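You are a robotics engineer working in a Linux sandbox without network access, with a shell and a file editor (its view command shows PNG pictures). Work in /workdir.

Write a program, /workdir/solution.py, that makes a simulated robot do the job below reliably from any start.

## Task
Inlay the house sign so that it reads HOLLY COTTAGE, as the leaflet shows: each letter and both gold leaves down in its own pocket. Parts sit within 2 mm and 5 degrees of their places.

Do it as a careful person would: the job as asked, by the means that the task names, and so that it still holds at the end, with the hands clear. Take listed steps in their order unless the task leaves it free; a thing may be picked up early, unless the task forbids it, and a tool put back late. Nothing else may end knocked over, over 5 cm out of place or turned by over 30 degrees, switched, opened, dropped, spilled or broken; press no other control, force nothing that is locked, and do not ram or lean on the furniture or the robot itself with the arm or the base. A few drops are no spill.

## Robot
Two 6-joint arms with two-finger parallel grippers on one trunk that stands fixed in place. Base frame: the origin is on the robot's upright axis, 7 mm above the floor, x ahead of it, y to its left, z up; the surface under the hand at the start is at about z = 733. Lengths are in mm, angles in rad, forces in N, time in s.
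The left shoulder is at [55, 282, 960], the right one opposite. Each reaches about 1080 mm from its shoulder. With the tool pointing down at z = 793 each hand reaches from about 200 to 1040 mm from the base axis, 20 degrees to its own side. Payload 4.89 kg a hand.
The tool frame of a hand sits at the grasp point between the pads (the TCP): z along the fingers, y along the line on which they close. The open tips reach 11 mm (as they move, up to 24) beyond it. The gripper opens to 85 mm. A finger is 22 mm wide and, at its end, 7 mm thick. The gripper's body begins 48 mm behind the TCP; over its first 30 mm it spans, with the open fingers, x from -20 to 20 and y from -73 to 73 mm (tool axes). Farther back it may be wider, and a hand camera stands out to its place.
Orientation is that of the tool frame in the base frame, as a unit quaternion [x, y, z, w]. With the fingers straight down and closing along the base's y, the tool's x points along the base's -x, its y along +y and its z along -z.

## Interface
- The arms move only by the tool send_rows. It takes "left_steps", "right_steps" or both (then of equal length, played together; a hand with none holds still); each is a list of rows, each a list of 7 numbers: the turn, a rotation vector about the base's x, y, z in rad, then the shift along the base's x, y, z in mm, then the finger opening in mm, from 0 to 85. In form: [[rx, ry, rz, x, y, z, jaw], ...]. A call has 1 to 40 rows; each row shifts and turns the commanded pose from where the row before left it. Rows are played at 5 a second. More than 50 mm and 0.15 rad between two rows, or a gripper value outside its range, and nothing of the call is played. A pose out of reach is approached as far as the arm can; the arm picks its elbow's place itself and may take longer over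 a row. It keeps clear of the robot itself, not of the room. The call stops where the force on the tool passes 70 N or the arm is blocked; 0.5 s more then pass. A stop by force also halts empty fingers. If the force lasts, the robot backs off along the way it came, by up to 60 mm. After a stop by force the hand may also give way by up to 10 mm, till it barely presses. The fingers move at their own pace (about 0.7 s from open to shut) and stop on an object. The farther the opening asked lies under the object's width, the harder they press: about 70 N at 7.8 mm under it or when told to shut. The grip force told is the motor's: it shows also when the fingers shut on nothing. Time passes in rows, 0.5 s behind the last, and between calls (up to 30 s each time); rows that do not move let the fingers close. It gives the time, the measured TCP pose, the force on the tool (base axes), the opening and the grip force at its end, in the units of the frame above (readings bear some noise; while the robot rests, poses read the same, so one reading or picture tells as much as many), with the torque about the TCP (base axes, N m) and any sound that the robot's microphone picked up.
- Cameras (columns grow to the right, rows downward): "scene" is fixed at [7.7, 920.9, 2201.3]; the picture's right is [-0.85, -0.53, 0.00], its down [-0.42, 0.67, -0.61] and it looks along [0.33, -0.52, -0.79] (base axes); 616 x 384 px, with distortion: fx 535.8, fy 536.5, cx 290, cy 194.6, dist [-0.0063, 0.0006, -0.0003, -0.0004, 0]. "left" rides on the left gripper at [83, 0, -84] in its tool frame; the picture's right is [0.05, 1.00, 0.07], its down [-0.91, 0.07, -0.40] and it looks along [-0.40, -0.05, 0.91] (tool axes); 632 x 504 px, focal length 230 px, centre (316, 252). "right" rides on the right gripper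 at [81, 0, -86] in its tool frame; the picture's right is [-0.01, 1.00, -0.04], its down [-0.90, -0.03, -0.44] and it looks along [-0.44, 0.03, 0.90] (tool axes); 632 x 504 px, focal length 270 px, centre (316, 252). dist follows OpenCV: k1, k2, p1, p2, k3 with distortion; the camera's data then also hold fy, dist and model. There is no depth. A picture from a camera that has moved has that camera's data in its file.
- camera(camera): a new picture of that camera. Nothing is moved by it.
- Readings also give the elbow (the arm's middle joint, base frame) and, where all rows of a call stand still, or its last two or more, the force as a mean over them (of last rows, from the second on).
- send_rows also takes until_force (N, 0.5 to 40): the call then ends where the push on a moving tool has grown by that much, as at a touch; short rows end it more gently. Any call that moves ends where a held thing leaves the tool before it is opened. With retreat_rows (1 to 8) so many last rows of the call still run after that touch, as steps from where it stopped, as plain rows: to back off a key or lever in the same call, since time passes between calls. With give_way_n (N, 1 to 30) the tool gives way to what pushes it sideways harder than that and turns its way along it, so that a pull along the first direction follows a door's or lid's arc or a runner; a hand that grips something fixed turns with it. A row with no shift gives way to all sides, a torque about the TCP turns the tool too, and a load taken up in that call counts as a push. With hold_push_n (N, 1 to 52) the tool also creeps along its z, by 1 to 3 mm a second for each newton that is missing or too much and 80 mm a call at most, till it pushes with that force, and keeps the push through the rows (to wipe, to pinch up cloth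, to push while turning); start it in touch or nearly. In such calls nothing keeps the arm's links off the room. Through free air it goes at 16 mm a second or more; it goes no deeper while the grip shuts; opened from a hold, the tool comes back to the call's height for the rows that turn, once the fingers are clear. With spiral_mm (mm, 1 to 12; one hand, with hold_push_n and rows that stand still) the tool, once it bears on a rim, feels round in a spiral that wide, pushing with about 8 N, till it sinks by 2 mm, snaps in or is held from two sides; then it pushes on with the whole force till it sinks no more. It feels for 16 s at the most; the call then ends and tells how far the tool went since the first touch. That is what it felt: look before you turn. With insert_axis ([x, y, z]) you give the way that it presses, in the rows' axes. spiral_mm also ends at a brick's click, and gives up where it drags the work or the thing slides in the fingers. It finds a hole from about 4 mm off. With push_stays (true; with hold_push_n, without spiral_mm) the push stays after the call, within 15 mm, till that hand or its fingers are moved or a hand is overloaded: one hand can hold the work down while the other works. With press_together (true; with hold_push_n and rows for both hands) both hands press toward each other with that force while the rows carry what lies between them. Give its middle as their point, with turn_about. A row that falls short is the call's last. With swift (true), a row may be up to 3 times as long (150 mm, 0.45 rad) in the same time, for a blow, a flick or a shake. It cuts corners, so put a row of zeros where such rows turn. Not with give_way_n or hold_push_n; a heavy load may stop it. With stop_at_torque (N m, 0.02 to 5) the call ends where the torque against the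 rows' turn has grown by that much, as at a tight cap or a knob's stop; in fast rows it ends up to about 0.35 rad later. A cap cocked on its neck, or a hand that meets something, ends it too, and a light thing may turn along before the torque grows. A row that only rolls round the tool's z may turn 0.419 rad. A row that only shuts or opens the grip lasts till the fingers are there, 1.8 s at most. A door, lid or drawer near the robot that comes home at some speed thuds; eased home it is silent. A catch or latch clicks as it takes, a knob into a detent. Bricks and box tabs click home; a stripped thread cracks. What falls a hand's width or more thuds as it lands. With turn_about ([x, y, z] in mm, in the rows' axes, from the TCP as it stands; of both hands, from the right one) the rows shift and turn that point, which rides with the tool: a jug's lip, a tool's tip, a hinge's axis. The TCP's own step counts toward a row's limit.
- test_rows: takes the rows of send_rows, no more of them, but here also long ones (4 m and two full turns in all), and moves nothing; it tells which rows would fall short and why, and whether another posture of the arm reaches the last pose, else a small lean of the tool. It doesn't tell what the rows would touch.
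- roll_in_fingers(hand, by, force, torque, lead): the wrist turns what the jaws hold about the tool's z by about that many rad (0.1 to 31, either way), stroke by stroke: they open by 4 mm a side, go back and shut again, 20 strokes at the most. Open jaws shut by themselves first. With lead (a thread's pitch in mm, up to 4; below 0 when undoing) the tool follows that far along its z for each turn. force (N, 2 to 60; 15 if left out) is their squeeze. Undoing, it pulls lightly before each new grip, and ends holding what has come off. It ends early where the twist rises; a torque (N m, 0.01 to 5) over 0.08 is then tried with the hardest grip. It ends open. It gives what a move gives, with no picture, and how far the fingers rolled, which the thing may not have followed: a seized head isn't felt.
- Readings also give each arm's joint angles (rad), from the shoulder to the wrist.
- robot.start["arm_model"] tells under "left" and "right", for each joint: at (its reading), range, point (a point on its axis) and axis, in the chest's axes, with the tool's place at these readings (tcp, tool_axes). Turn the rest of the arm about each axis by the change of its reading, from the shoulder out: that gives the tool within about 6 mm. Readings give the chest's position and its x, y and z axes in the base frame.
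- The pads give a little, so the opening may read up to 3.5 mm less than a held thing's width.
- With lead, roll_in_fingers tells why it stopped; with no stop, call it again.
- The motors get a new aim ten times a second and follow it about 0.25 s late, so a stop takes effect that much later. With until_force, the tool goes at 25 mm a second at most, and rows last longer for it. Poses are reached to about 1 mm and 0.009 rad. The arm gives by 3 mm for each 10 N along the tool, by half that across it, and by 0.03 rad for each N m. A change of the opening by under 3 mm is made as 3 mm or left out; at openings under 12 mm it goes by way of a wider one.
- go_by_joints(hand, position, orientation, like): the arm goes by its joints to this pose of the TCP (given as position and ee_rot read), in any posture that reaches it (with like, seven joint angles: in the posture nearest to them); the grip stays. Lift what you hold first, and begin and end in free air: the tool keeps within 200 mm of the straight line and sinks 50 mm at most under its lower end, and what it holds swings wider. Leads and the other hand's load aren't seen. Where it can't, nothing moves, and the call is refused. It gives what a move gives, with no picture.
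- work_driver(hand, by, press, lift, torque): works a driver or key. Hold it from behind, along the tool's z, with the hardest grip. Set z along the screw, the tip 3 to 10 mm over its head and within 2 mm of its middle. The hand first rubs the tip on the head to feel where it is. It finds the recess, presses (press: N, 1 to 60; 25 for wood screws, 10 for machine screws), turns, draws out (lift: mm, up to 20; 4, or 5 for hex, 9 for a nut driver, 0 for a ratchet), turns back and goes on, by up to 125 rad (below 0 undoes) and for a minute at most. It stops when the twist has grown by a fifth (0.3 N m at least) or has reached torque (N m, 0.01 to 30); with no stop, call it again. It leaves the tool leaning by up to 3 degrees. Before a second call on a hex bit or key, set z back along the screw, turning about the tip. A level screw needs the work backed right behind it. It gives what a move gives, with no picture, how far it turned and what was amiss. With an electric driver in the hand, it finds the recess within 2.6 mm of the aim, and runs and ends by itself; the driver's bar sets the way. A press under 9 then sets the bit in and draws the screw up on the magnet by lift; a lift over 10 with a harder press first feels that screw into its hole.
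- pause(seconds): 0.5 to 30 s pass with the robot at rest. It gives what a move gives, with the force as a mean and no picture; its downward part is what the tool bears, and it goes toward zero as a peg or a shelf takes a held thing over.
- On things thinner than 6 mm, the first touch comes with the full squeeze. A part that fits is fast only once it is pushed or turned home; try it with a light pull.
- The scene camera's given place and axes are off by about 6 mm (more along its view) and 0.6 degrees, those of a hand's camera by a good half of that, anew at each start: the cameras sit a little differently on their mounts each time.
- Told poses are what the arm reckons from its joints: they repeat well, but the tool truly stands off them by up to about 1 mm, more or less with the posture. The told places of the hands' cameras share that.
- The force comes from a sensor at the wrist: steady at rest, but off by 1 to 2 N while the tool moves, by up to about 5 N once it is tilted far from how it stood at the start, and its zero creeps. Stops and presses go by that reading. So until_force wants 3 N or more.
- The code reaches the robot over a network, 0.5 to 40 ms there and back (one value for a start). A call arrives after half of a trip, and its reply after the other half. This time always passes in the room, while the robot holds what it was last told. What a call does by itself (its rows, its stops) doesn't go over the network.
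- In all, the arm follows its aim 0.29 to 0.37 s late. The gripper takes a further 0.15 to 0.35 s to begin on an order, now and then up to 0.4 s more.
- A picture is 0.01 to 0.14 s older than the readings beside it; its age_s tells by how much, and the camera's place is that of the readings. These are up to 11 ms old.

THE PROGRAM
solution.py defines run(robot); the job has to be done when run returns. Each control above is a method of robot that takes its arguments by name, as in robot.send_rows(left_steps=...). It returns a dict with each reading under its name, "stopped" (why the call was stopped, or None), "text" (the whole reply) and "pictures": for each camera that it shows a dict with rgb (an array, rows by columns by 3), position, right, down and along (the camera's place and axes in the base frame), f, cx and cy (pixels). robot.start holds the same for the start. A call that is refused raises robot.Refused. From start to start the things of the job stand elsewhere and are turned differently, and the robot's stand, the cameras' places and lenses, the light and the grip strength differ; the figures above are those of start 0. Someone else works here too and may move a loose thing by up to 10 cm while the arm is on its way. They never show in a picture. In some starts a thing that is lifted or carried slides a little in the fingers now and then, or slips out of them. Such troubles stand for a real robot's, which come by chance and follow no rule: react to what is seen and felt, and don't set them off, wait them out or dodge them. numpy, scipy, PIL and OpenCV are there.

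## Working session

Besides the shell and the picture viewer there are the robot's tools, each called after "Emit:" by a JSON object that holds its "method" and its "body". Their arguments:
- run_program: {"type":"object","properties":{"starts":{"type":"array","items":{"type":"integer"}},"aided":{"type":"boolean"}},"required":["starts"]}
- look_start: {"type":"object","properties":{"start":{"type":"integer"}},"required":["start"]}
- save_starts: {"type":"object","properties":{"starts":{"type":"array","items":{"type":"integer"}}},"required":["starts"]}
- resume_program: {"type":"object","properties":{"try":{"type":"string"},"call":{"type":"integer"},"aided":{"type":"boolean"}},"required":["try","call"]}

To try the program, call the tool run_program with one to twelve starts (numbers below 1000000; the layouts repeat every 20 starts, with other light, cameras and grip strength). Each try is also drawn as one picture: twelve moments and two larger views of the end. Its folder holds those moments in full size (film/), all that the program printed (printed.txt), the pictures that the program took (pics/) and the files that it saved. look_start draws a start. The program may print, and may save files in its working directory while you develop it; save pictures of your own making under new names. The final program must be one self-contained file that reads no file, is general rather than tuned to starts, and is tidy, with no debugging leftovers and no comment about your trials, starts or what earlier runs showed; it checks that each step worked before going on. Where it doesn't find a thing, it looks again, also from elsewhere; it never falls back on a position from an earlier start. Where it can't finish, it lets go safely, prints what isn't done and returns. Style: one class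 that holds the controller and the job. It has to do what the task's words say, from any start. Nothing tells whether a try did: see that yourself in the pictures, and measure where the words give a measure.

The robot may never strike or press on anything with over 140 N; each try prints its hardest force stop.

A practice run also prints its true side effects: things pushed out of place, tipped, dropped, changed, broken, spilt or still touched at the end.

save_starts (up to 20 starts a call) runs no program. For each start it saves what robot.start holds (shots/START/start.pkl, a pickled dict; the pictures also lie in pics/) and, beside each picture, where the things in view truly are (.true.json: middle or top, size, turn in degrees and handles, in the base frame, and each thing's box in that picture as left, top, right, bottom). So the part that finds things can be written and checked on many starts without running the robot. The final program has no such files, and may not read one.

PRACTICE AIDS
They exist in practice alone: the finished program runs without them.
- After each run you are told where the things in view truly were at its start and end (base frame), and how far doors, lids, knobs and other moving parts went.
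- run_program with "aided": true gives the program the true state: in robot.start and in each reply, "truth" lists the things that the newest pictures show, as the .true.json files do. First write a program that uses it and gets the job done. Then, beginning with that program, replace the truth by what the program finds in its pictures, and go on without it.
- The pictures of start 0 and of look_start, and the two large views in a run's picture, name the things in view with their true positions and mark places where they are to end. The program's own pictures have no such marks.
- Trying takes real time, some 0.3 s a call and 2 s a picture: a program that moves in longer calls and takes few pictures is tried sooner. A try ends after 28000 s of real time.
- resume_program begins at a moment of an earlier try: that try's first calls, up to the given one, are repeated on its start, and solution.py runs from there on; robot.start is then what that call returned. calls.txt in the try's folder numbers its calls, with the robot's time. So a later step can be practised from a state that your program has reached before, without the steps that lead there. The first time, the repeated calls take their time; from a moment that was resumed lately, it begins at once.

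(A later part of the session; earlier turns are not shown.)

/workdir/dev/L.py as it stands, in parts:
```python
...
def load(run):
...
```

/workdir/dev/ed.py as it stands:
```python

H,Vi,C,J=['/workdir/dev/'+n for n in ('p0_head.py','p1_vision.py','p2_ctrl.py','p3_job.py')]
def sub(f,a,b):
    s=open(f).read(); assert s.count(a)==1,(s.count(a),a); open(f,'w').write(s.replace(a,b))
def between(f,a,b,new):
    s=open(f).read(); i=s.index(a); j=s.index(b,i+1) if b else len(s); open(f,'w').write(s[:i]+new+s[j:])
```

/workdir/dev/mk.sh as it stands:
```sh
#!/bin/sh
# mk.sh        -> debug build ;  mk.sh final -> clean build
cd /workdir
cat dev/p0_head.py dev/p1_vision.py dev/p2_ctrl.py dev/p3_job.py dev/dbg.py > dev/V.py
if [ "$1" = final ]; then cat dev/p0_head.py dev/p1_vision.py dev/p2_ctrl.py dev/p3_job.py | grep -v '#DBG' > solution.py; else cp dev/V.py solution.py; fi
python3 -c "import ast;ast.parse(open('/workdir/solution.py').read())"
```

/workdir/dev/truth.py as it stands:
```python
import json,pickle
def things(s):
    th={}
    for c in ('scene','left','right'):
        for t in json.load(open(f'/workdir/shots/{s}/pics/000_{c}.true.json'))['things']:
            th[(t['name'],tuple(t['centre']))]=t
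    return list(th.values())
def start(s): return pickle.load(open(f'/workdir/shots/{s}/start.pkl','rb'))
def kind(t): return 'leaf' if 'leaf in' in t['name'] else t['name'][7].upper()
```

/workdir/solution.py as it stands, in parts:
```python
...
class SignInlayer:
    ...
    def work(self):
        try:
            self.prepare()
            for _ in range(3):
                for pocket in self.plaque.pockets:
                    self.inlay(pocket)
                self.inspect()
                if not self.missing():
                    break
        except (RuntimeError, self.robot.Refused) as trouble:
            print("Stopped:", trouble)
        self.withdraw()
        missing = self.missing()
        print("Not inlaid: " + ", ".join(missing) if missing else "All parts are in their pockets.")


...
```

View /workdir/out/a.png

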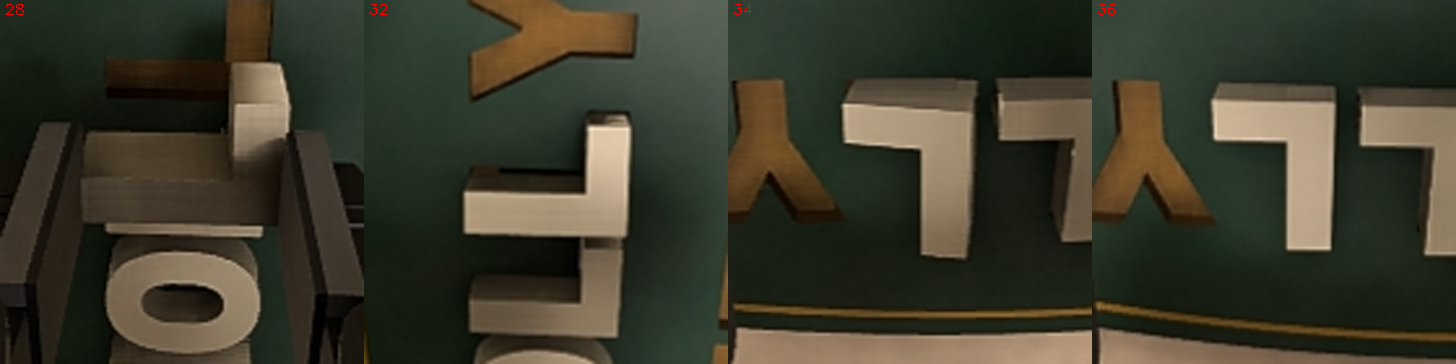

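```bash
cd /workdir/dev && python3 - <<'EOF'
from ed import *
s = open(J).read()
if 'except (RuntimeError, self.robot.Refused)' in s:
    sub(J, "except (RuntimeError, self.robot.Refused) as trouble:", "except (RuntimeError, ValueError, cv2.error, self.robot.Refused) as trouble:")
EOF
cp p?_*.py bak/; cd .. && sh dev/mk.sh final && python3 dev/lint.py; wc -l solution.py; md5sum solution.py; echo '--- leftovers:'; grep -n "dbg\|DBG\|open(\|pickle\|truth\|FITS\|note_plan\|note_hunt\|test_drop\|sleep" solution.py; echo '--- prints and comments:'; grep -n "print(" solution.py; grep -n "^\s*#" solution.py | grep -v -- "-----"
```

```text
unused method __init__
1882 lines
1881 solution.py
11b2b77ccf7f273df64f1d6ab6682213  solution.py
--- leftovers:
--- prints and comments:
1874:            print("Stopped:", trouble)
1877:        print("Not inlaid: " + ", ".join(missing) if missing else "All parts are in their pockets.")
23:# The design of the sign for a plaque 360 mm long; the actual size is measured.
63:# The pockets in the order in which they are filled: part, x, y and turn in degrees.
82:# Ways to hold a part: turn of the closing line from the part's y in degrees, shift across that
83:# line, and how much less secure the hold is than the best one.
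97:# The tool may lean about the closing line, in degrees, to reach a far part.
101:# Bounds of the faces' hues, counted from the hue of the bare wood in the pockets.
108:# Where to look for parts: ahead of the plaque's middle and to either side of it.
113:# How far a fit may stray from its guess: along x, y, z and about x, y, z.
127:# Points on a finger: how far behind its tip and how far outside its pad.
136:# Where a part is tried, counted from its pocket: across and along the closing line, and the turn.
140:# Balls (x, y, z, radius) round the gripper's body, its camera and the wrist, and round the open
141:# fingers and a held part as well.
331:            # A leaning finger reaches down with one corner only and may miss the widest place.
349:        # A part that is set down on one corner sags out of the fingers as they open.
682:    # A side wall that shows as a thin strip blurs both of its edges.
856:    # On a stereographic grid each part shows as it does to a camera that is aimed straight at it.
895:    # Of the attitudes that look alike, the one nearest to the last known is the most likely.
1135:            # A leaning wrist that is caught near the robot itself comes free when it is upright.
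1652:            # A tumbled part may turn between the pads till it lies flat against them.
1767:                # One picture leaves the part's distance open; a touch beside the pocket settles it.
1822:                # The guarded approach will show whether a tray's edge is really in the way.
```

```bash
cd /workdir && md5sum solution.py && ls runs | tail -2
```

```text
11b2b77ccf7f273df64f1d6ab6682213  solution.py
022_start238
022_start239
```

Emit:
{"method": "run_program", "body": {"starts": [4300,4321,4342,4363,4384,4405,4426,4447,4468,4489,4510,4531]}}

```text
start 4300: the program ran to its end; ended at 715 s after 465 calls; force stops 0; side effects: none; picture: runs/023_start4300/film.png
truly, at the start (base frame, mm): house sign plaque middle [702.0, -16.0, 745.0], turned -179.0 degrees; letter h inlay middle [793.0, -253.0, 747.0], turned -170.0 degrees; letter o inlay middle [620.0, -231.0, 753.0], turned -72.0 degrees; letter l inlay middle [814.0, 330.0, 747.0], turned -12.0 degrees; letter l inlay middle [717.0, -350.0, 747.0], turned -118.0 degrees; letter y inlay middle [777.0, 278.0, 747.0], turned -26.0 degrees; letter c inlay middle [842.0, 214.0, 747.0], turned 18.0 degrees; letter o inlay middle [645.0, 200.0, 741.0], turned -89.0 degrees; letter t inlay middle [648.0, 396.0, 741.0], turned -127.0 degrees; letter t inlay middle [489.0, -264.0, 741.0], turned -47.0 degrees; letter a inlay middle [785.0, 215.0, 747.0], turned -34.0 degrees; letter g inlay middle [561.0, -178.0, 741.0], turned 59.0 degrees; letter e inlay middle [717.0, -297.0, 747.0], turned 72.0 degrees; holly leaf inlay middle [873.0, 321.0, 747.0], turned -138.0 degrees; holly leaf inlay middle [817.0, -328.0, 747.0], turned 48.0 degrees; second letter board middle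 [722.0, -323.0, 739.0], turned -89.0 degrees
truly, at the end (base frame, mm): house sign plaque middle [703.0, -16.0, 745.0], turned -179.0 degrees; letter h inlay middle [783.0, -45.0, 760.0], turned -180.0 degrees; letter o inlay middle [739.0, -45.0, 760.0], turned 1.0 degrees; letter l inlay middle [662.0, -46.0, 760.0], turned -179.0 degrees; letter l inlay middle [698.0, -46.0, 760.0], turned -179.0 degrees; letter y inlay middle [625.0, -46.0, 760.0], turned -180.0 degrees; letter c inlay middle [828.0, 31.0, 760.0], turned -179.0 degrees; letter o inlay middle [784.0, 30.0, 760.0], turned 0.0 degrees; letter t inlay middle [740.0, 30.0, 760.0], turned -179.0 degrees; letter t inlay middle [700.0, 30.0, 760.0], turned -180.0 degrees; letter a inlay middle [660.0, 29.0, 760.0], turned -179.0 degrees; letter g inlay middle [615.0, 29.0, 760.0], turned -180.0 degrees; letter e inlay middle [574.0, 28.0, 760.0], turned -179.0 degrees; holly leaf inlay middle [570.0, -47.0, 760.0], turned -139.0 degrees; holly leaf inlay middle [835.0, -45.0, 760.0], turned -39.0 degrees; blue t-shirt middle [458.0, -734.0, 774.0], its own corners (two of the hem, then the upper outer ends) [[490.0, -620.0, 735.0], [475.0, -748.0, 735.0], [374.0, -616.0, 736.0], [541.0, -675.0, 734.0]], the middle of its top edge [410.0, -861.0, 739.0], 13% lying open
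All parts are in their pockets.

start 4321: the program ran to its end; ended at 719 s after 477 calls; force stops 0; side effects: none; picture: runs/023_start4321/film.png
truly, at the start (base frame, mm): house sign plaque middle [701.0, -45.0, 743.0], turned -1.0 degrees; letter h inlay middle [737.0, 300.0, 745.0], turned -59.0 degrees; letter o inlay middle [831.0, 172.0, 745.0], turned 88.0 degrees; letter l inlay middle [761.0, 260.0, 745.0], turned 77.0 degrees; letter l inlay middle [731.0, -317.0, 745.0], turned -103.0 degrees; letter y inlay middle [470.0, -327.0, 739.0], turned -177.0 degrees; letter c inlay middle [594.0, -303.0, 745.0], turned -55.0 degrees; letter o inlay middle [579.0, 166.0, 739.0], turned 108.0 degrees; letter t inlay middle [751.0, -279.0, 745.0], turned -82.0 degrees; letter t inlay middle [649.0, -377.0, 745.0], turned -11.0 degrees; letter a inlay middle [684.0, 262.0, 745.0], turned -51.0 degrees; letter g inlay middle [766.0, 191.0, 745.0], turned -169.0 degrees; letter e inlay middle [701.0, -270.0, 748.0], turned 1.0 degrees; holly leaf inlay middle [831.0, 279.0, 745.0], turned -179.0 degrees; holly leaf inlay middle [782.0, -336.0, 745.0], turned 124.0 degrees; second letter board middle [695.0, -355.0, 738.0], turned -81.0 degrees
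truly, at the end (base frame, mm): house sign plaque middle [701.0, -45.0, 743.0], turned -1.0 degrees; letter h inlay middle [631.0, -18.0, 755.0], turned -2.0 degrees; letter o inlay middle [670.0, -18.0, 755.0], turned -1.0 degrees; letter l inlay middle [706.0, -20.0, 755.0], turned -1.0 degrees; letter l inlay middle [739.0, -20.0, 755.0], turned -1.0 degrees; letter y inlay middle [771.0, -21.0, 755.0], turned -2.0 degrees; letter c inlay middle [589.0, -83.0, 755.0], turned -2.0 degrees; letter o inlay middle [628.0, -84.0, 755.0], turned -1.0 degrees; letter t inlay middle [703.0, -86.0, 755.0], turned -1.0 degrees; letter t inlay middle [666.0, -85.0, 755.0], turned -1.0 degrees; letter a inlay middle [737.0, -86.0, 755.0], turned -1.0 degrees; letter g inlay middle [777.0, -88.0, 755.0], turned -1.0 degrees; letter e inlay middle [815.0, -89.0, 755.0], turned -2.0 degrees; holly leaf inlay middle [820.0, -22.0, 755.0], turned 39.0 degrees; holly leaf inlay middle [584.0, -16.0, 755.0], turned 138.0 degrees; blue t-shirt middle [472.0, -799.0, 773.0], its own corners (two of the hem, then the upper outer ends) [[495.0, -683.0, 734.0], [489.0, -812.0, 734.0], [380.0, -687.0, 734.0], [550.0, -734.0, 733.0]], the middle of its top edge [433.0, -929.0, 738.0], 13% lying open
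All parts are in their pockets.

start 4342: the program ran to its end; ended at 571 s after 362 calls; force stops 0; side effects: none; picture: runs/023_start4342/film.png
truly, at the start (base frame, mm): house sign plaque middle [634.0, 45.0, 744.0], turned -18.0 degrees; letter h inlay middle [562.0, 387.0, 741.0], turned -83.0 degrees; letter o inlay middle [707.0, 265.0, 746.0], turned -92.0 degrees; letter l inlay middle [737.0, 366.0, 746.0], turned -120.0 degrees; letter l inlay middle [753.0, -407.0, 746.0], turned -68.0 degrees; letter y inlay middle [623.0, 277.0, 746.0], turned -71.0 degrees; letter c inlay middle [820.0, -304.0, 746.0], turned -86.0 degrees; letter o inlay middle [685.0, -394.0, 746.0], turned 100.0 degrees; letter t inlay middle [764.0, -317.0, 746.0], turned 124.0 degrees; letter t inlay middle [512.0, -216.0, 741.0], turned -138.0 degrees; letter a inlay middle [771.0, 209.0, 746.0], turned -23.0 degrees; letter g inlay middle [544.0, -325.0, 741.0], turned -100.0 degrees; letter e inlay middle [676.0, 322.0, 746.0], turned -130.0 degrees; holly leaf inlay middle [763.0, 287.0, 746.0], turned -161.0 degrees; holly leaf inlay middle [794.0, -426.0, 746.0], turned -65.0 degrees; first letter board middle [716.0, 300.0, 738.0], turned -104.0 degrees
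truly, at the end (base frame, mm): house sign plaque middle [634.0, 45.0, 744.0], turned -18.0 degrees; letter h inlay middle [567.0, 96.0, 759.0], turned -18.0 degrees; letter o inlay middle [609.0, 83.0, 759.0], turned 162.0 degrees; letter l inlay middle [648.0, 70.0, 759.0], turned -18.0 degrees; letter l inlay middle [683.0, 59.0, 759.0], turned -17.0 degrees; letter y inlay middle [717.0, 48.0, 759.0], turned -18.0 degrees; letter c inlay middle [501.0, 39.0, 759.0], turned -18.0 degrees; letter o inlay middle [542.0, 26.0, 759.0], turned -18.0 degrees; letter t inlay middle [623.0, 0.0, 759.0], turned -18.0 degrees; letter t inlay middle [584.0, 13.0, 759.0], turned -18.0 degrees; letter a inlay middle [660.0, -12.0, 759.0], turned -18.0 degrees; letter g inlay middle [702.0, -26.0, 759.0], turned -18.0 degrees; letter e inlay middle [741.0, -39.0, 759.0], turned -18.0 degrees; holly leaf inlay middle [518.0, 113.0, 759.0], turned 122.0 degrees; holly leaf inlay middle [769.0, 32.0, 759.0], turned 21.0 degrees; yellow cloth middle [501.0, 669.0, 752.0], its own corners [[596.0, 721.0, 733.0], [495.0, 684.0, 733.0], [379.0, 596.0, 733.0], [513.0, 768.0, 733.0]], 28% lying open
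All parts are in their pockets.

start 4363: the program ran to its end; ended at 682 s after 422 calls; force stops 0; side effects: none; picture: runs/023_start4363/film.png
truly, at the start (base frame, mm): house sign plaque middle [785.0, -30.0, 748.0], turned -89.0 degrees; letter h inlay middle [521.0, 251.0, 745.0], turned -127.0 degrees; letter o inlay middle [796.0, 259.0, 750.0], turned 150.0 degrees; letter l inlay middle [832.0, -296.0, 750.0], turned 171.0 degrees; letter l inlay middle [874.0, -362.0, 750.0], turned -156.0 degrees; letter y inlay middle [618.0, 312.0, 750.0], turned 31.0 degrees; letter c inlay middle [711.0, 245.0, 750.0], turned 176.0 degrees; letter o inlay middle [779.0, -358.0, 750.0], turned -130.0 degrees; letter t inlay middle [533.0, 176.0, 745.0], turned 135.0 degrees; letter t inlay middle [894.0, -250.0, 750.0], turned 15.0 degrees; letter a inlay middle [778.0, -303.0, 750.0], turned -66.0 degrees; letter g inlay middle [682.0, -331.0, 745.0], turned 23.0 degrees; letter e inlay middle [680.0, 318.0, 750.0], turned -100.0 degrees; holly leaf inlay middle [756.0, 389.0, 750.0], turned -100.0 degrees; holly leaf inlay middle [934.0, -347.0, 750.0], turned 91.0 degrees; first letter board middle [714.0, 292.0, 743.0], turned -66.0 degrees
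truly, at the end (base frame, mm): house sign plaque middle [736.0, -26.0, 748.0], turned -89.0 degrees; letter h inlay middle [761.0, 45.0, 761.0], turned -89.0 degrees; letter o inlay middle [761.0, 6.0, 761.0], turned -89.0 degrees; letter l inlay middle [762.0, -31.0, 761.0], turned -89.0 degrees; letter l inlay middle [762.0, -63.0, 761.0], turned -89.0 degrees; letter y inlay middle [763.0, -95.0, 761.0], turned -89.0 degrees; letter c inlay middle [693.0, 85.0, 761.0], turned -89.0 degrees; letter o inlay middle [694.0, 46.0, 761.0], turned 90.0 degrees; letter t inlay middle [695.0, -29.0, 761.0], turned -90.0 degrees; letter t inlay middle [695.0, 7.0, 761.0], turned -90.0 degrees; letter a inlay middle [695.0, -64.0, 761.0], turned -90.0 degrees; letter g inlay middle [696.0, -104.0, 761.0], turned -89.0 degrees; letter e inlay middle [696.0, -140.0, 761.0], turned -89.0 degrees; holly leaf inlay middle [761.0, 92.0, 761.0], turned 51.0 degrees; holly leaf inlay middle [764.0, -144.0, 761.0], turned -50.0 degrees; yellow cloth middle [412.0, 609.0, 757.0], its own corners [[496.0, 678.0, 738.0], [404.0, 622.0, 738.0], [306.0, 514.0, 738.0], [405.0, 708.0, 738.0]], 28% lying open
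All parts are in their pockets.

start 4384: the program ran to its end; ended at 922 s after 560 calls; force stops 0; side effects: none; picture: runs/023_start4384/film.png
truly, at the start (base frame, mm): house sign plaque middle [693.0, 13.0, 741.0], turned -103.0 degrees; letter h inlay middle [518.0, 296.0, 737.0], turned 140.0 degrees; letter o inlay middle [789.0, 257.0, 744.0], turned 134.0 degrees; letter l inlay middle [715.0, 364.0, 744.0], turned -12.0 degrees; letter l inlay middle [646.0, -258.0, 744.0], turned 70.0 degrees; letter y inlay middle [555.0, -138.0, 737.0], turned 173.0 degrees; letter c inlay middle [664.0, 269.0, 744.0], turned 149.0 degrees; letter o inlay middle [543.0, 420.0, 737.0], turned -9.0 degrees; letter t inlay middle [490.0, 204.0, 737.0], turned -59.0 degrees; letter t inlay middle [563.0, -363.0, 744.0], turned 97.0 degrees; letter a inlay middle [704.0, -286.0, 744.0], turned -34.0 degrees; letter g inlay middle [421.0, -290.0, 737.0], turned -118.0 degrees; letter e inlay middle [673.0, -360.0, 744.0], turned 82.0 degrees; holly leaf inlay middle [788.0, 397.0, 744.0], turned 138.0 degrees; holly leaf inlay middle [735.0, -376.0, 744.0], turned 13.0 degrees; first letter board middle [708.0, 344.0, 737.0], turned -100.0 degrees
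truly, at the end (base frame, mm): house sign plaque middle [694.0, 14.0, 741.0], turned -103.0 degrees; letter h inlay middle [735.0, 76.0, 753.0], turned -103.0 degrees; letter o inlay middle [672.0, 93.0, 753.0], turned -103.0 degrees; letter l inlay middle [718.0, 4.0, 753.0], turned -103.0 degrees; letter l inlay middle [711.0, -27.0, 753.0], turned -104.0 degrees; letter y inlay middle [703.0, -58.0, 753.0], turned -103.0 degrees; letter c inlay middle [680.0, 129.0, 753.0], turned -103.0 degrees; letter o inlay middle [726.0, 39.0, 753.0], turned -103.0 degrees; letter t inlay middle [662.0, 56.0, 753.0], turned -103.0 degrees; letter t inlay middle [655.0, 20.0, 753.0], turned -103.0 degrees; letter a inlay middle [647.0, -12.0, 753.0], turned -103.0 degrees; letter g inlay middle [638.0, -50.0, 753.0], turned -103.0 degrees; letter e inlay middle [630.0, -85.0, 753.0], turned -103.0 degrees; holly leaf inlay middle [693.0, -104.0, 753.0], turned -63.0 degrees; holly leaf inlay middle [745.0, 120.0, 753.0], turned 37.0 degrees; blue t-shirt middle [434.0, -739.0, 771.0], its own corners (two of the hem, then the upper outer ends) [[454.0, -622.0, 732.0], [452.0, -751.0, 732.0], [339.0, -630.0, 733.0], [510.0, -671.0, 731.0]], the middle of its top edge [400.0, -870.0, 736.0], 13% lying open
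All parts are in their pockets.

start 4405: the program ran to its end; ended at 626 s after 380 calls; force stops 0; side effects: none; picture: runs/023_start4405/film.png
truly, at the start (base frame, mm): house sign plaque middle [727.0, 235.0, 760.0], turned -74.0 degrees; letter h inlay middle [456.0, 585.0, 757.0], turned -103.0 degrees; letter o inlay middle [728.0, -41.0, 763.0], turned 14.0 degrees; letter l inlay middle [607.0, 447.0, 763.0], turned 94.0 degrees; letter l inlay middle [719.0, -134.0, 763.0], turned 152.0 degrees; letter y inlay middle [656.0, -57.0, 763.0], turned -125.0 degrees; letter c inlay middle [670.0, 471.0, 763.0], turned 145.0 degrees; letter o inlay middle [792.0, 1.0, 763.0], turned 141.0 degrees; letter t inlay middle [453.0, 423.0, 757.0], turned -155.0 degrees; letter t inlay middle [569.0, -187.0, 757.0], turned 34.0 degrees; letter a inlay middle [523.0, 543.0, 763.0], turned -162.0 degrees; letter g inlay middle [580.0, -100.0, 757.0], turned -158.0 degrees; letter e inlay middle [586.0, 484.0, 763.0], turned 67.0 degrees; holly leaf inlay middle [660.0, 577.0, 763.0], turned 52.0 degrees; holly leaf inlay middle [803.0, -65.0, 763.0], turned 113.0 degrees; first letter board middle [616.0, 529.0, 755.0], turned -84.0 degrees
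truly, at the end (base frame, mm): house sign plaque middle [728.0, 235.0, 760.0], turned -74.0 degrees; letter h inlay middle [733.0, 311.0, 773.0], turned -74.0 degrees; letter o inlay middle [744.0, 273.0, 773.0], turned -74.0 degrees; letter l inlay middle [764.0, 206.0, 773.0], turned -74.0 degrees; letter l inlay middle [754.0, 238.0, 773.0], turned -73.0 degrees; letter y inlay middle [772.0, 175.0, 773.0], turned -74.0 degrees; letter c inlay middle [656.0, 331.0, 773.0], turned -73.0 degrees; letter o inlay middle [667.0, 294.0, 773.0], turned -73.0 degrees; letter t inlay middle [689.0, 221.0, 773.0], turned -74.0 degrees; letter t inlay middle [678.0, 257.0, 773.0], turned -74.0 degrees; letter a inlay middle [699.0, 187.0, 773.0], turned -74.0 degrees; letter g inlay middle [710.0, 148.0, 773.0], turned -74.0 degrees; letter e inlay middle [721.0, 112.0, 773.0], turned -74.0 degrees; holly leaf inlay middle [720.0, 357.0, 773.0], turned 67.0 degrees; holly leaf inlay middle [787.0, 128.0, 773.0], turned -34.0 degrees; first letter board middle [616.0, 529.0, 755.0], turned -84.0 degrees
All parts are in their pockets.

start 4426: the program ran to its end; ended at 575 s after 352 calls; force stops 0; side effects: none; picture: runs/023_start4426/film.png
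truly, at the start (base frame, mm): house sign plaque middle [722.0, -177.0, 756.0], turned -178.0 degrees; letter h inlay middle [622.0, 205.0, 753.0], turned 150.0 degrees; letter o inlay middle [663.0, -486.0, 759.0], turned -88.0 degrees; letter l inlay middle [720.0, -466.0, 759.0], turned 105.0 degrees; letter l inlay middle [684.0, -376.0, 759.0], turned -168.0 degrees; letter y inlay middle [851.0, 84.0, 759.0], turned 15.0 degrees; letter c inlay middle [613.0, -409.0, 759.0], turned -175.0 degrees; letter o inlay middle [644.0, 78.0, 753.0], turned 177.0 degrees; letter t inlay middle [762.0, 133.0, 759.0], turned -103.0 degrees; letter t inlay middle [791.0, -436.0, 759.0], turned 157.0 degrees; letter a inlay middle [908.0, 61.0, 759.0], turned 64.0 degrees; letter g inlay middle [502.0, -457.0, 753.0], turned -72.0 degrees; letter e inlay middle [856.0, 172.0, 759.0], turned 30.0 degrees; holly leaf inlay middle [927.0, 154.0, 759.0], turned 171.0 degrees; holly leaf inlay middle [798.0, -506.0, 759.0], turned 97.0 degrees; second letter board middle [705.0, -454.0, 752.0], turned -84.0 degrees
truly, at the end (base frame, mm): house sign plaque middle [720.0, -177.0, 756.0], turned -178.0 degrees; letter h inlay middle [792.0, -200.0, 769.0], turned -178.0 degrees; letter o inlay middle [753.0, -202.0, 769.0], turned 1.0 degrees; letter l inlay middle [685.0, -204.0, 769.0], turned -178.0 degrees; letter l inlay middle [717.0, -203.0, 769.0], turned -178.0 degrees; letter y inlay middle [652.0, -205.0, 769.0], turned -178.0 degrees; letter c inlay middle [830.0, -133.0, 769.0], turned -178.0 degrees; letter o inlay middle [791.0, -134.0, 769.0], turned 2.0 degrees; letter t inlay middle [716.0, -137.0, 769.0], turned -179.0 degrees; letter t inlay middle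 [753.0, -136.0, 769.0], turned -178.0 degrees; letter a inlay middle [682.0, -138.0, 769.0], turned -178.0 degrees; letter g inlay middle [642.0, -139.0, 769.0], turned -178.0 degrees; letter e inlay middle [606.0, -141.0, 769.0], turned -178.0 degrees; holly leaf inlay middle [604.0, -208.0, 769.0], turned -138.0 degrees; holly leaf inlay middle [838.0, -199.0, 769.0], turned -38.0 degrees; blue t-shirt middle [423.0, -834.0, 786.0], its own corners (two of the hem, then the upper outer ends) [[459.0, -722.0, 747.0], [438.0, -849.0, 747.0], [344.0, -712.0, 748.0], [508.0, -779.0, 747.0]], the middle of its top edge [369.0, -959.0, 751.0], 13% lying open
All parts are in their pockets.

start 4447: the program ran to its end; ended at 774 s after 507 calls; force stops 0; side effects: none; picture: runs/023_start4447/film.png
truly, at the start (base frame, mm): house sign plaque middle [711.0, -19.0, 759.0], turned -98.0 degrees; letter h inlay middle [754.0, -275.0, 761.0], turned 177.0 degrees; letter o inlay middle [703.0, -244.0, 761.0], turned 110.0 degrees; letter l inlay middle [756.0, 339.0, 761.0], turned -126.0 degrees; letter l inlay middle [682.0, -406.0, 761.0], turned 54.0 degrees; letter y inlay middle [484.0, -340.0, 755.0], turned 167.0 degrees; letter c inlay middle [582.0, -340.0, 761.0], turned 4.0 degrees; letter o inlay middle [570.0, 324.0, 755.0], turned -177.0 degrees; letter t inlay middle [559.0, 223.0, 755.0], turned 34.0 degrees; letter t inlay middle [518.0, -218.0, 755.0], turned 12.0 degrees; letter a inlay middle [848.0, 176.0, 761.0], turned -84.0 degrees; letter g inlay middle [681.0, 345.0, 761.0], turned -77.0 degrees; letter e inlay middle [733.0, 184.0, 761.0], turned 81.0 degrees; holly leaf inlay middle [855.0, 306.0, 761.0],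 turned -102.0 degrees; holly leaf inlay middle [714.0, -329.0, 761.0], turned -169.0 degrees; first letter board middle [763.0, 267.0, 754.0], turned -96.0 degrees
truly, at the end (base frame, mm): house sign plaque middle [714.0, -19.0, 759.0], turned -98.0 degrees; letter h inlay middle [748.0, 46.0, 771.0], turned -97.0 degrees; letter o inlay middle [743.0, 9.0, 771.0], turned -98.0 degrees; letter l inlay middle [734.0, -57.0, 771.0], turned -97.0 degrees; letter l inlay middle [738.0, -27.0, 771.0], turned -97.0 degrees; letter y inlay middle [730.0, -89.0, 771.0], turned -97.0 degrees; letter c inlay middle [689.0, 94.0, 771.0], turned -98.0 degrees; letter o inlay middle [684.0, 57.0, 771.0], turned 82.0 degrees; letter t inlay middle [679.0, 19.0, 771.0], turned -97.0 degrees; letter t inlay middle [674.0, -16.0, 771.0], turned -96.0 degrees; letter a inlay middle [670.0, -50.0, 771.0], turned -97.0 degrees; letter g inlay middle [665.0, -88.0, 771.0], turned -98.0 degrees; letter e inlay middle [660.0, -123.0, 771.0], turned -98.0 degrees; holly leaf inlay middle [754.0, 92.0, 771.0], turned 42.0 degrees; holly leaf inlay middle [725.0, -136.0, 771.0], turned -58.0 degrees; blue t-shirt middle [435.0, -767.0, 789.0], its own corners (two of the hem, then the upper outer ends) [[460.0, -651.0, 750.0], [452.0, -780.0, 750.0], [345.0, -653.0, 751.0], [514.0, -704.0, 749.0]], the middle of its top edge [393.0, -896.0, 754.0], 13% lying open
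All parts are in their pockets.

start 4468: the program ran to its end; ended at 818 s after 440 calls; force stops 0; side effects: none; picture: runs/023_start4468/film.png
truly, at the start (base frame, mm): house sign plaque middle [752.0, -107.0, 752.0], turned -177.0 degrees; letter h inlay middle [578.0, 216.0, 748.0], turned 142.0 degrees; letter o inlay middle [904.0, -260.0, 754.0], turned -29.0 degrees; letter l inlay middle [718.0, 378.0, 754.0], turned 63.0 degrees; letter l inlay middle [816.0, -435.0, 754.0], turned -100.0 degrees; letter y inlay middle [676.0, -391.0, 748.0], turned 116.0 degrees; letter c inlay middle [673.0, 287.0, 754.0], turned -142.0 degrees; letter o inlay middle [517.0, 323.0, 748.0], turned 127.0 degrees; letter t inlay middle [817.0, 304.0, 754.0], turned 74.0 degrees; letter t inlay middle [730.0, 237.0, 754.0], turned 111.0 degrees; letter a inlay middle [786.0, -368.0, 754.0], turned -75.0 degrees; letter g inlay middle [691.0, -299.0, 748.0], turned 111.0 degrees; letter e inlay middle [826.0, -293.0, 754.0], turned 102.0 degrees; holly leaf inlay middle [785.0, 408.0, 754.0], turned 168.0 degrees; holly leaf inlay middle [984.0, -376.0, 748.0], turned 107.0 degrees; first letter board middle [741.0, 303.0, 747.0], turned -73.0 degrees
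truly, at the end (base frame, mm): house sign plaque middle [752.0, -107.0, 752.0], turned -177.0 degrees; letter h inlay middle [826.0, -130.0, 765.0], turned -176.0 degrees; letter o inlay middle [786.0, -132.0, 765.0], turned 3.0 degrees; letter l inlay middle [715.0, -136.0, 765.0], turned -177.0 degrees; letter l inlay middle [749.0, -134.0, 765.0], turned -177.0 degrees; letter y inlay middle [682.0, -138.0, 765.0], turned -176.0 degrees; letter c inlay middle [865.0, -59.0, 765.0], turned -176.0 degrees; letter o inlay middle [824.0, -61.0, 765.0], turned -177.0 degrees; letter t inlay middle [746.0, -66.0, 765.0], turned -177.0 degrees; letter t inlay middle [785.0, -63.0, 765.0], turned -177.0 degrees; letter a inlay middle [711.0, -67.0, 765.0], turned -176.0 degrees; letter g inlay middle [670.0, -70.0, 765.0], turned -177.0 degrees; letter e inlay middle [633.0, -72.0, 765.0], turned -177.0 degrees; holly leaf inlay middle [875.0, -127.0, 765.0], turned -37.0 degrees; holly leaf inlay middle [632.0, -141.0, 765.0], turned -136.0 degrees; yellow cloth middle [452.0, 605.0, 761.0], its own corners [[538.0, 671.0, 742.0], [444.0, 618.0, 742.0], [343.0, 513.0, 742.0], [447.0, 704.0, 742.0]], 28% lying open
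All parts are in their pockets.

start 4489: the program ran to its end; ended at 574 s after 335 calls; force stops 0; side effects: none; picture: runs/023_start4489/film.png
truly, at the start (base frame, mm): house sign plaque middle [632.0, -109.0, 746.0], turned 95.0 degrees; letter h inlay middle [543.0, 291.0, 742.0], turned -174.0 degrees; letter o inlay middle [631.0, -372.0, 748.0], turned 49.0 degrees; letter l inlay middle [693.0, -384.0, 748.0], turned -136.0 degrees; letter l inlay middle [668.0, -494.0, 748.0], turned 147.0 degrees; letter y inlay middle [779.0, 188.0, 748.0], turned 147.0 degrees; letter c inlay middle [694.0, 261.0, 748.0], turned -99.0 degrees; letter o inlay middle [646.0, 219.0, 748.0], turned -139.0 degrees; letter t inlay middle [628.0, 284.0, 748.0], turned 88.0 degrees; letter t inlay middle [473.0, -332.0, 742.0], turned -64.0 degrees; letter a inlay middle [764.0, -371.0, 748.0], turned 107.0 degrees; letter g inlay middle [539.0, -488.0, 742.0], turned 144.0 degrees; letter e inlay middle [704.0, 317.0, 748.0], turned -74.0 degrees; holly leaf inlay middle [777.0, 302.0, 748.0], turned 63.0 degrees; holly leaf inlay middle [743.0, -461.0, 748.0], turned 151.0 degrees; first letter board middle [704.0, 244.0, 740.0], turned -97.0 degrees
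truly, at the end (base frame, mm): house sign plaque middle [633.0, -109.0, 746.0], turned 95.0 degrees; letter h inlay middle [612.0, -190.0, 760.0], turned 95.0 degrees; letter o inlay middle [685.0, -185.0, 760.0], turned 96.0 degrees; letter l inlay middle [601.0, -71.0, 760.0], turned 96.0 degrees; letter l inlay middle [604.0, -107.0, 760.0], turned 96.0 degrees; letter y inlay middle [597.0, -36.0, 760.0], turned 96.0 degrees; letter c inlay middle [689.0, -228.0, 760.0], turned 95.0 degrees; letter o inlay middle [608.0, -147.0, 760.0], turned -84.0 degrees; letter t inlay middle [677.0, -102.0, 760.0], turned 96.0 degrees; letter t inlay middle [681.0, -143.0, 760.0], turned 95.0 degrees; letter a inlay middle [674.0, -64.0, 760.0], turned 96.0 degrees; letter g inlay middle [669.0, -20.0, 760.0], turned 95.0 degrees; letter e inlay middle [666.0, 20.0, 760.0], turned 95.0 degrees; holly leaf inlay middle [616.0, -242.0, 760.0], turned -124.0 degrees; holly leaf inlay middle [592.0, 17.0, 760.0], turned 136.0 degrees; yellow cloth middle [499.0, 589.0, 754.0], its own corners [[596.0, 637.0, 735.0], [494.0, 603.0, 735.0], [375.0, 520.0, 735.0], [514.0, 688.0, 735.0]], 28% lying open
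All parts are in their pockets.

start 4510: the program ran to its end; ended at 575 s after 368 calls; force stops 0; side effects: none; picture: runs/023_start4510/film.png
truly, at the start (base frame, mm): house sign plaque middle [609.0, -82.0, 756.0], turned 5.0 degrees; letter h inlay middle [629.0, 284.0, 759.0], turned -19.0 degrees; letter o inlay middle [703.0, -348.0, 759.0], turned -19.0 degrees; letter l inlay middle [623.0, -333.0, 759.0], turned 71.0 degrees; letter l inlay middle [630.0, -466.0, 759.0], turned 63.0 degrees; letter y inlay middle [757.0, 127.0, 759.0], turned -87.0 degrees; letter c inlay middle [550.0, -372.0, 759.0], turned 37.0 degrees; letter o inlay middle [519.0, 113.0, 753.0], turned -105.0 degrees; letter t inlay middle [543.0, 209.0, 753.0], turned 173.0 degrees; letter t inlay middle [452.0, -261.0, 753.0], turned -13.0 degrees; letter a inlay middle [696.0, 151.0, 759.0], turned -36.0 degrees; letter g inlay middle [474.0, -380.0, 753.0], turned 173.0 degrees; letter e inlay middle [698.0, 280.0, 759.0], turned -2.0 degrees; holly leaf inlay middle [742.0, 267.0, 759.0], turned 90.0 degrees; holly leaf inlay middle [700.0, -433.0, 759.0], turned -106.0 degrees; first letter board middle [704.0, 208.0, 751.0], turned -97.0 degrees
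truly, at the end (base frame, mm): house sign plaque middle [609.0, -82.0, 756.0], turned 5.0 degrees; letter h inlay middle [532.0, -61.0, 770.0], turned 5.0 degrees; letter o inlay middle [535.0, -131.0, 770.0], turned -175.0 degrees; letter l inlay middle [612.0, -54.0, 770.0], turned 5.0 degrees; letter l inlay middle [646.0, -52.0, 770.0], turned 5.0 degrees; letter y inlay middle [680.0, -49.0, 770.0], turned 5.0 degrees; letter c inlay middle [494.0, -134.0, 770.0], turned 5.0 degrees; letter o inlay middle [573.0, -57.0, 770.0], turned -176.0 degrees; letter t inlay middle [615.0, -125.0, 770.0], turned 5.0 degrees; letter t inlay middle [576.0, -128.0, 770.0], turned 5.0 degrees; letter a inlay middle [651.0, -122.0, 770.0], turned 5.0 degrees; letter g inlay middle [694.0, -119.0, 770.0], turned 4.0 degrees; letter e inlay middle [733.0, -115.0, 770.0], turned 5.0 degrees; holly leaf inlay middle [482.0, -64.0, 770.0], turned 145.0 degrees; holly leaf inlay middle [732.0, -44.0, 770.0], turned 45.0 degrees; yellow cloth middle [532.0, 609.0, 765.0], its own corners [[634.0, 647.0, 746.0], [528.0, 624.0, 746.0], [401.0, 554.0, 746.0], [557.0, 705.0, 746.0]], 28% lying open
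All parts are in their pockets.

start 4531: the program ran to its end; ended at 557 s after 340 calls; force stops 0; side effects: none; picture: runs/023_start4531/film.png
truly, at the start (base frame, mm): house sign plaque middle [534.0, -49.0, 749.0], turned 169.0 degrees; letter h inlay middle [719.0, -275.0, 752.0], turned 151.0 degrees; letter o inlay middle [632.0, 188.0, 752.0], turned -175.0 degrees; letter l inlay middle [639.0, 273.0, 752.0], turned -166.0 degrees; letter l inlay middle [647.0, -243.0, 752.0], turned 73.0 degrees; letter y inlay middle [474.0, -365.0, 746.0], turned -62.0 degrees; letter c inlay middle [699.0, 232.0, 752.0], turned -144.0 degrees; letter o inlay middle [397.0, 285.0, 746.0], turned 33.0 degrees; letter t inlay middle [420.0, 166.0, 746.0], turned 163.0 degrees; letter t inlay middle [580.0, -419.0, 752.0], turned 120.0 degrees; letter a inlay middle [602.0, -323.0, 752.0], turned 144.0 degrees; letter g inlay middle [552.0, 237.0, 752.0], turned 136.0 degrees; letter e inlay middle [631.0, -394.0, 752.0], turned -108.0 degrees; holly leaf inlay middle [646.0, 331.0, 752.0], turned -142.0 degrees; holly leaf inlay middle [693.0, -329.0, 752.0], turned 10.0 degrees; first letter board middle [628.0, 251.0, 744.0], turned -81.0 degrees
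truly, at the end (base frame, mm): house sign plaque middle [534.0, -49.0, 749.0], turned 169.0 degrees; letter h inlay middle [604.0, -91.0, 763.0], turned 169.0 degrees; letter o inlay middle [563.0, -84.0, 763.0], turned -11.0 degrees; letter l inlay middle [490.0, -69.0, 763.0], turned 169.0 degrees; letter l inlay middle [524.0, -76.0, 763.0], turned 169.0 degrees; letter y inlay middle [456.0, -63.0, 763.0], turned 169.0 degrees; letter c inlay middle [662.0, -29.0, 763.0], turned 169.0 degrees; letter o inlay middle [620.0, -20.0, 763.0], turned 170.0 degrees; letter t inlay middle [579.0, -12.0, 763.0], turned 169.0 degrees; letter t inlay middle [539.0, -5.0, 763.0], turned 169.0 degrees; letter a inlay middle [503.0, 2.0, 763.0], turned 169.0 degrees; letter g inlay middle [461.0, 10.0, 763.0], turned 169.0 degrees; letter e inlay middle [422.0, 17.0, 763.0], turned 169.0 degrees; holly leaf inlay middle [403.0, -53.0, 763.0], turned -151.0 degrees; holly leaf inlay middle [655.0, -101.0, 763.0], turned -51.0 degrees; blue t-shirt middle [490.0, -812.0, 778.0], its own corners (two of the hem, then the upper outer ends) [[495.0, -694.0, 740.0], [509.0, -821.0, 740.0], [382.0, -716.0, 740.0], [557.0, -735.0, 739.0]], the middle of its top edge [473.0, -946.0, 743.0], 13% lying open
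All parts are in their pockets.
```

```bash
cd /workdir && ls runs/023_start4384 && head -c 600 runs/023_start4384/calls.txt; echo; cat runs/023_start4384/printed.txt | head -5; sed 's/[0-9.]\+/N/g' runs/023_*/calls.txt | sort | uniq -c | sort -rn | head -12 | cut -c1-200; for r in runs/023_*; do echo $r $(ls $r/pics | grep -c png); done; cat dev/L.py | head -50
```

```text
calls.txt
film
film.png
pics
printed.txt
solution.py
1 1.9 s send_rows
2 5.0 s send_rows
3 7.9 s send_rows
4 7.9 s camera
5 12.2 s send_rows
6 12.2 s camera
7 16.5 s send_rows
8 16.5 s camera
9 20.8 s send_rows
10 20.8 s camera
11 23.9 s send_rows
12 27.2 s send_rows
13 28.4 s send_rows
14 31.5 s send_rows
15 31.5 s camera
16 32.6 s send_rows
17 37.3 s send_rows
18 42.0 s send_rows
19 42.0 s camera
20 46.3 s send_rows
21 46.3 s camera
22 50.6 s send_rows
23 50.6 s camera
24 54.8 s send_rows
25 54.9 s camera
26 58.1 s send_rows
27 61.8 s send_rows
28 62.9 s send_rows
29 67.4 s send_rows
30 67.4 s camera
31 72.5 s send_rows
32 72.5 s camera
33 77.
All parts are in their pockets.
   4058 N N s send_rows
    950 N N s camera
runs/023_start4300 80
runs/023_start4321 79
runs/023_start4342 78
runs/023_start4363 84
runs/023_start4384 94
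runs/023_start4405 87
runs/023_start4426 76
runs/023_start4447 76
runs/023_start4468 102
runs/023_start4489 76
runs/023_start4510 76
runs/023_start4531 78
import sys,glob,pickle,json; sys.path.insert(0,'/workdir/dev')
from V import *
from truth import *
def load(run):
    d=pickle.load(open(f'/workdir/runs/{run}/log.pkl','rb'))
    files=sorted([f for f in glob.glob(f'/workdir/runs/{run}/pics/*.png') if not f.split('/')[-1].startswith('000')],key=lambda f:int(f.split('/')[-1].split('_')[0]))
    d['files']=files
    def view(i):
        v=SimpleNamespace(**d['views'][i])
        if 'jpg' in d['views'][i]: v.rgb=cv2.imdecode(v.jpg,1).astype(np.float32)
        else: v.rgb=cv2.imread(files[i-len(d['views'])  if i>=0 else i])[...,::-1].astype(np.float32)
        return v
    d['view']=view
    return SimpleNamespace(**d)
def draw(img,v,shape,P,col=(0,255,0),k=1,o=(0,0)):
    for r in shape.rings:
        p=(project(v,apply(P,in_space(r)))-o+.5)*k-.5
        cv2.polylines(img,[np.round(p*16).astype(np.int32)],True,col,1,cv2.LINE_AA,4)
def save(name,img): cv2.imwrite('/workdir/out/'+name,np.clip(img,0,255).astype(np.uint8)[...,::-1])
def sheet(tiles,n):
    tiles=tiles+[np.zeros_like(tiles[0])]*(-len(tiles)%n)
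    return np.vstack([np.hstack(tiles[i:i+n]) for i in range(0,len(tiles),n)])
```

View /workdir/runs/023_start4384/film.png

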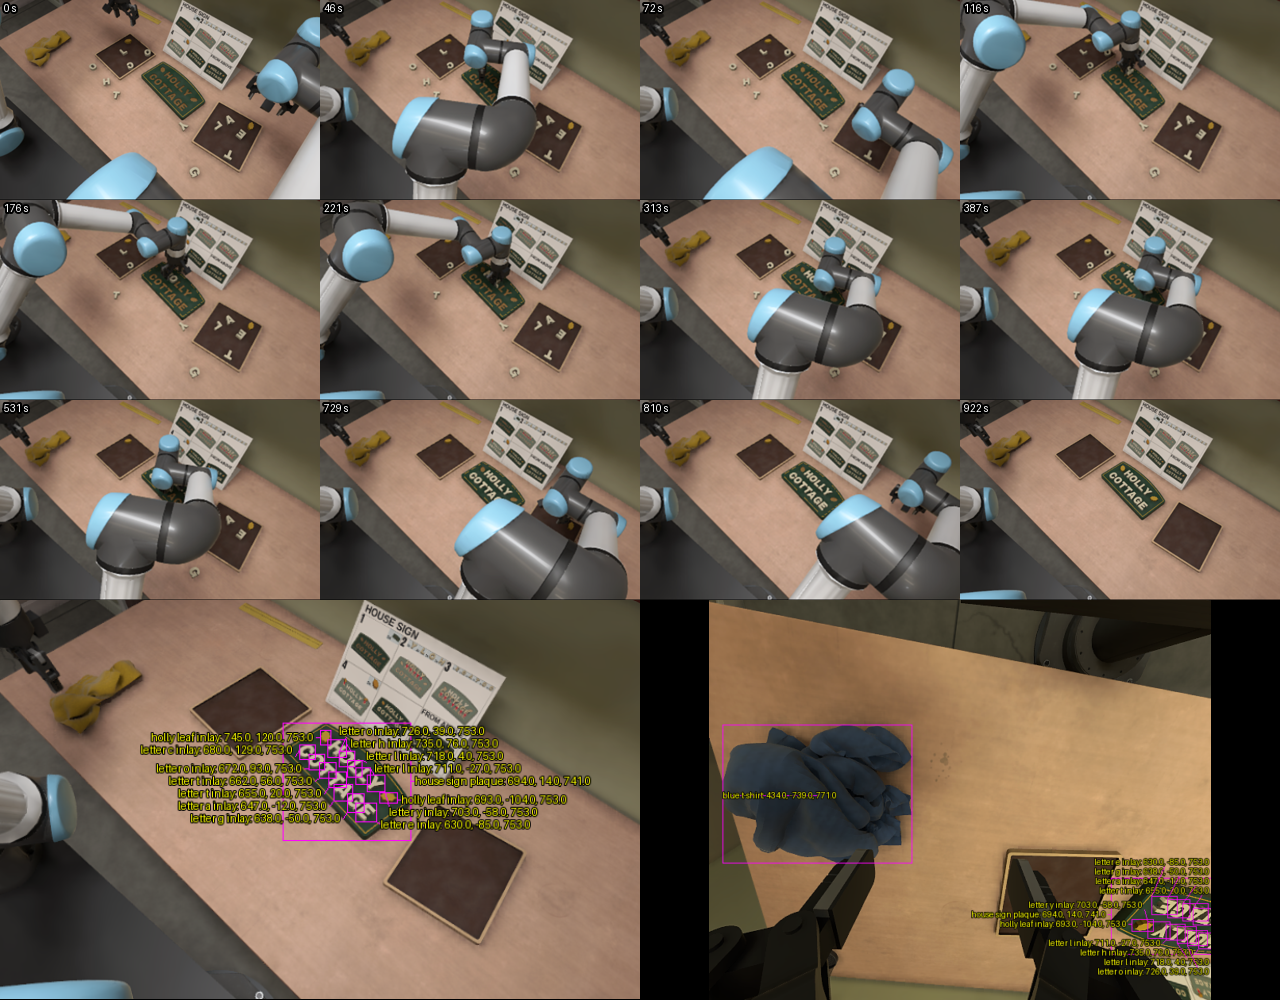

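```bash
cd /workdir && ls runs/023_start4384/pics | head -8; cat runs/023_start4384/pics/$(ls runs/023_start4384/pics | grep json | sed -n 30p) | head -c 700; echo
cat > dev/seq.py <<'EOF'
import sys,glob,json,numpy as np
for r in sys.argv[1:]:
    calls=[l.split() for l in open(r+'/calls.txt')]
    cams=[(int(c[0]),float(c[1])) for c in calls if c[3]=='camera']
    fs=sorted([f for f in glob.glob(r+'/pics/*.json') if not f.split('/')[-1].startswith('000') and 'true' not in f],key=lambda f:int(f.split('/')[-1].split('_')[0]))[-len(cams):]
    zs=np.array([json.load(open(f))['position'][2] for f in fs])
    out=[];prev=0
    for i,((n,t),f,z) in enumerate(zip(cams,fs,zs)):
        gap=n-prev-1; prev=n
        if i>=14: out.append((f'[{gap} calls #{f.split("/")[-1][:3]}]' if gap>22 else '')+f'{(z-zs.min())/10:.0f}')
    print(r[-4:],len(cams),' '.join(out))
EOF
python3 dev/seq.py runs/023_*
```

```text
000_left.json
000_left.png
000_right.json
000_right.png
000_scene.json
000_scene.png
005_left.json
005_left.png
{"position": [691.4, 372.3, 915.3], "right": [0.2191, 0.9754, 0.0261], "down": [0.876, -0.2085, 0.4351], "along": [0.4298, -0.0724, -0.9], "f": 226.3, "cx": 316.0, "cy": 252.0, "age_s": 0.046}
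4300 77 5 1 2 [24 calls #096]3 5 2 3 3 5 1 3 3 5 1 2 3 5 1 11 5 5 1 2 3 5 1 2 3 4 0 2 3 4 0 2 [38 calls #306]3 4 0 2 [75 calls #396]3 5 1 2 3 4 0 2 3 5 1 3 3 5 1 3 3 5 1 2 3 11 10 10
4321 76 4 0 2 2 4 0 4 4 0 2 2 4 1 2 2 4 1 2 3 4 0 2 [57 calls #239]3 4 1 2 2 4 0 2 2 4 1 2 [24 calls #319]2 4 1 2 2 4 0 2 2 4 0 2 2 5 1 2 2 4 1 2 [62 calls #480]3 4 0 2 [24 calls #517]2 11 9 9
4342 75 4 0 2 3 [25 calls #104]3 5 1 2 3 5 1 2 3 5 1 2 3 5 0 2 3 5 1 2 3 5 1 2 3 4 0 2 3 5 1 2 3 5 1 2 3 4 0 2 3 5 1 2 3 5 1 2 3 5 1 2 2 3 11 10 10
4363 81 15 11 11 11 12 4 0 2 2 4 1 2 2 4 8 4 0 8 5 1 4 1 2 2 4 1 2 2 4 0 2 2 4 1 2 2 4 1 2 2 4 0 2 [41 calls #325]3 4 0 2 2 4 0 2 2 4 1 2 2 4 1 2 3 4 1 2 [24 calls #460]3 11 9 9
4384 91 4 0 3 3 4 1 2 3 6 2 3 3 5 1 2 3 5 1 2 2 4 0 2 [87 calls #275]2 5 1 2 3 5 1 2 3 4 1 2 3 5 1 2 [24 calls #381]2 5 1 2 2 8 8 8 8 8 8 8 8 4 0 2 2 4 0 8 5 1 2 [48 calls #539]2 5 1 2 2 5 1 8 5 1 3 3 11 10 10
4405 84 4 0 2 3 4 1 4 1 2 3 4 1 2 2 4 1 2 3 4 1 2 2 4 0 2 3 5 1 2 3 4 0 2 [26 calls #250]3 8 8 8 8 8 8 8 8 8 4 0 2 3 4 1 2 2 4 0 2 3 4 1 2 2 4 1 2 3 4 1 2 3 11 10 10
4426 73 4 0 2 3 4 1 2 2 4 1 2 3 4 1 2 3 4 1 2 3 4 1 2 2 4 0 2 2 4 1 2 3 5 1 2 3 5 3 5 5 4 0 2 2 4 1 2 3 5 1 2 3 5 0 2 2 11 10 10
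4447 73 5 1 2 [24 calls #095]3 5 1 3 3 5 1 3 [26 calls #158]3 4 1 2 2 4 0 2 2 5 1 2 3 4 0 2 2 4 0 2 2 4 0 2 [23 calls #330]2 5 1 2 2 5 1 2 2 5 1 2 2 5 1 2 [24 calls #436]3 5 2 3 [95 calls #546]3 11 10 10
4468 99 6 2 4 4 7 3 4 5 7 3 4 5 7 3 10 7 9 9 9 9 4 10 10 16 9 9 9 9 8 9 9 9 9 4 6 2 4 5 6 2 4 [24 calls #258]5 7 2 3 4 6 2 4 5 7 3 4 5 7 3 4 5 5 7 3 4 5 6 2 4 5 7 3 4 5 5 7 3 6 2 4 5 6 0 2 2 14 12 12
4489 73 4 0 2 3 5 1 2 3 5 1 2 3 5 1 2 3 5 1 2 3 5 1 2 3 5 1 2 3 4 0 2 3 5 1 2 3 5 1 2 3 4 0 2 3 5 1 2 3 5 1 3 3 5 1 2 3 11 10 10
4510 73 4 1 2 3 4 0 2 3 4 1 2 [23 calls #136]2 5 1 2 2 4 1 2 3 4 0 2 2 4 1 2 2 4 0 2 2 4 0 2 [24 calls #294]2 4 0 2 2 4 0 2 3 4 1 2 3 4 1 3 3 5 1 2 2 11 10 10
4531 75 4 1 2 3 5 1 2 3 4 1 2 3 5 1 2 3 4 0 2 3 5 0 2 3 4 0 2 2 4 0 2 2 5 1 3 3 3 5 1 2 3 4 1 2 3 5 1 2 3 3 5 1 2 3 5 1 2 3 11 10 10
```

```bash
cd /workdir && cp solution.py dev/bak/final_023.py && sh dev/mk.sh && grep -n "^DROP_TEST" solution.py
```

```text
1924:DROP_TEST, DROP_TILT = 0.0, 0.3
```

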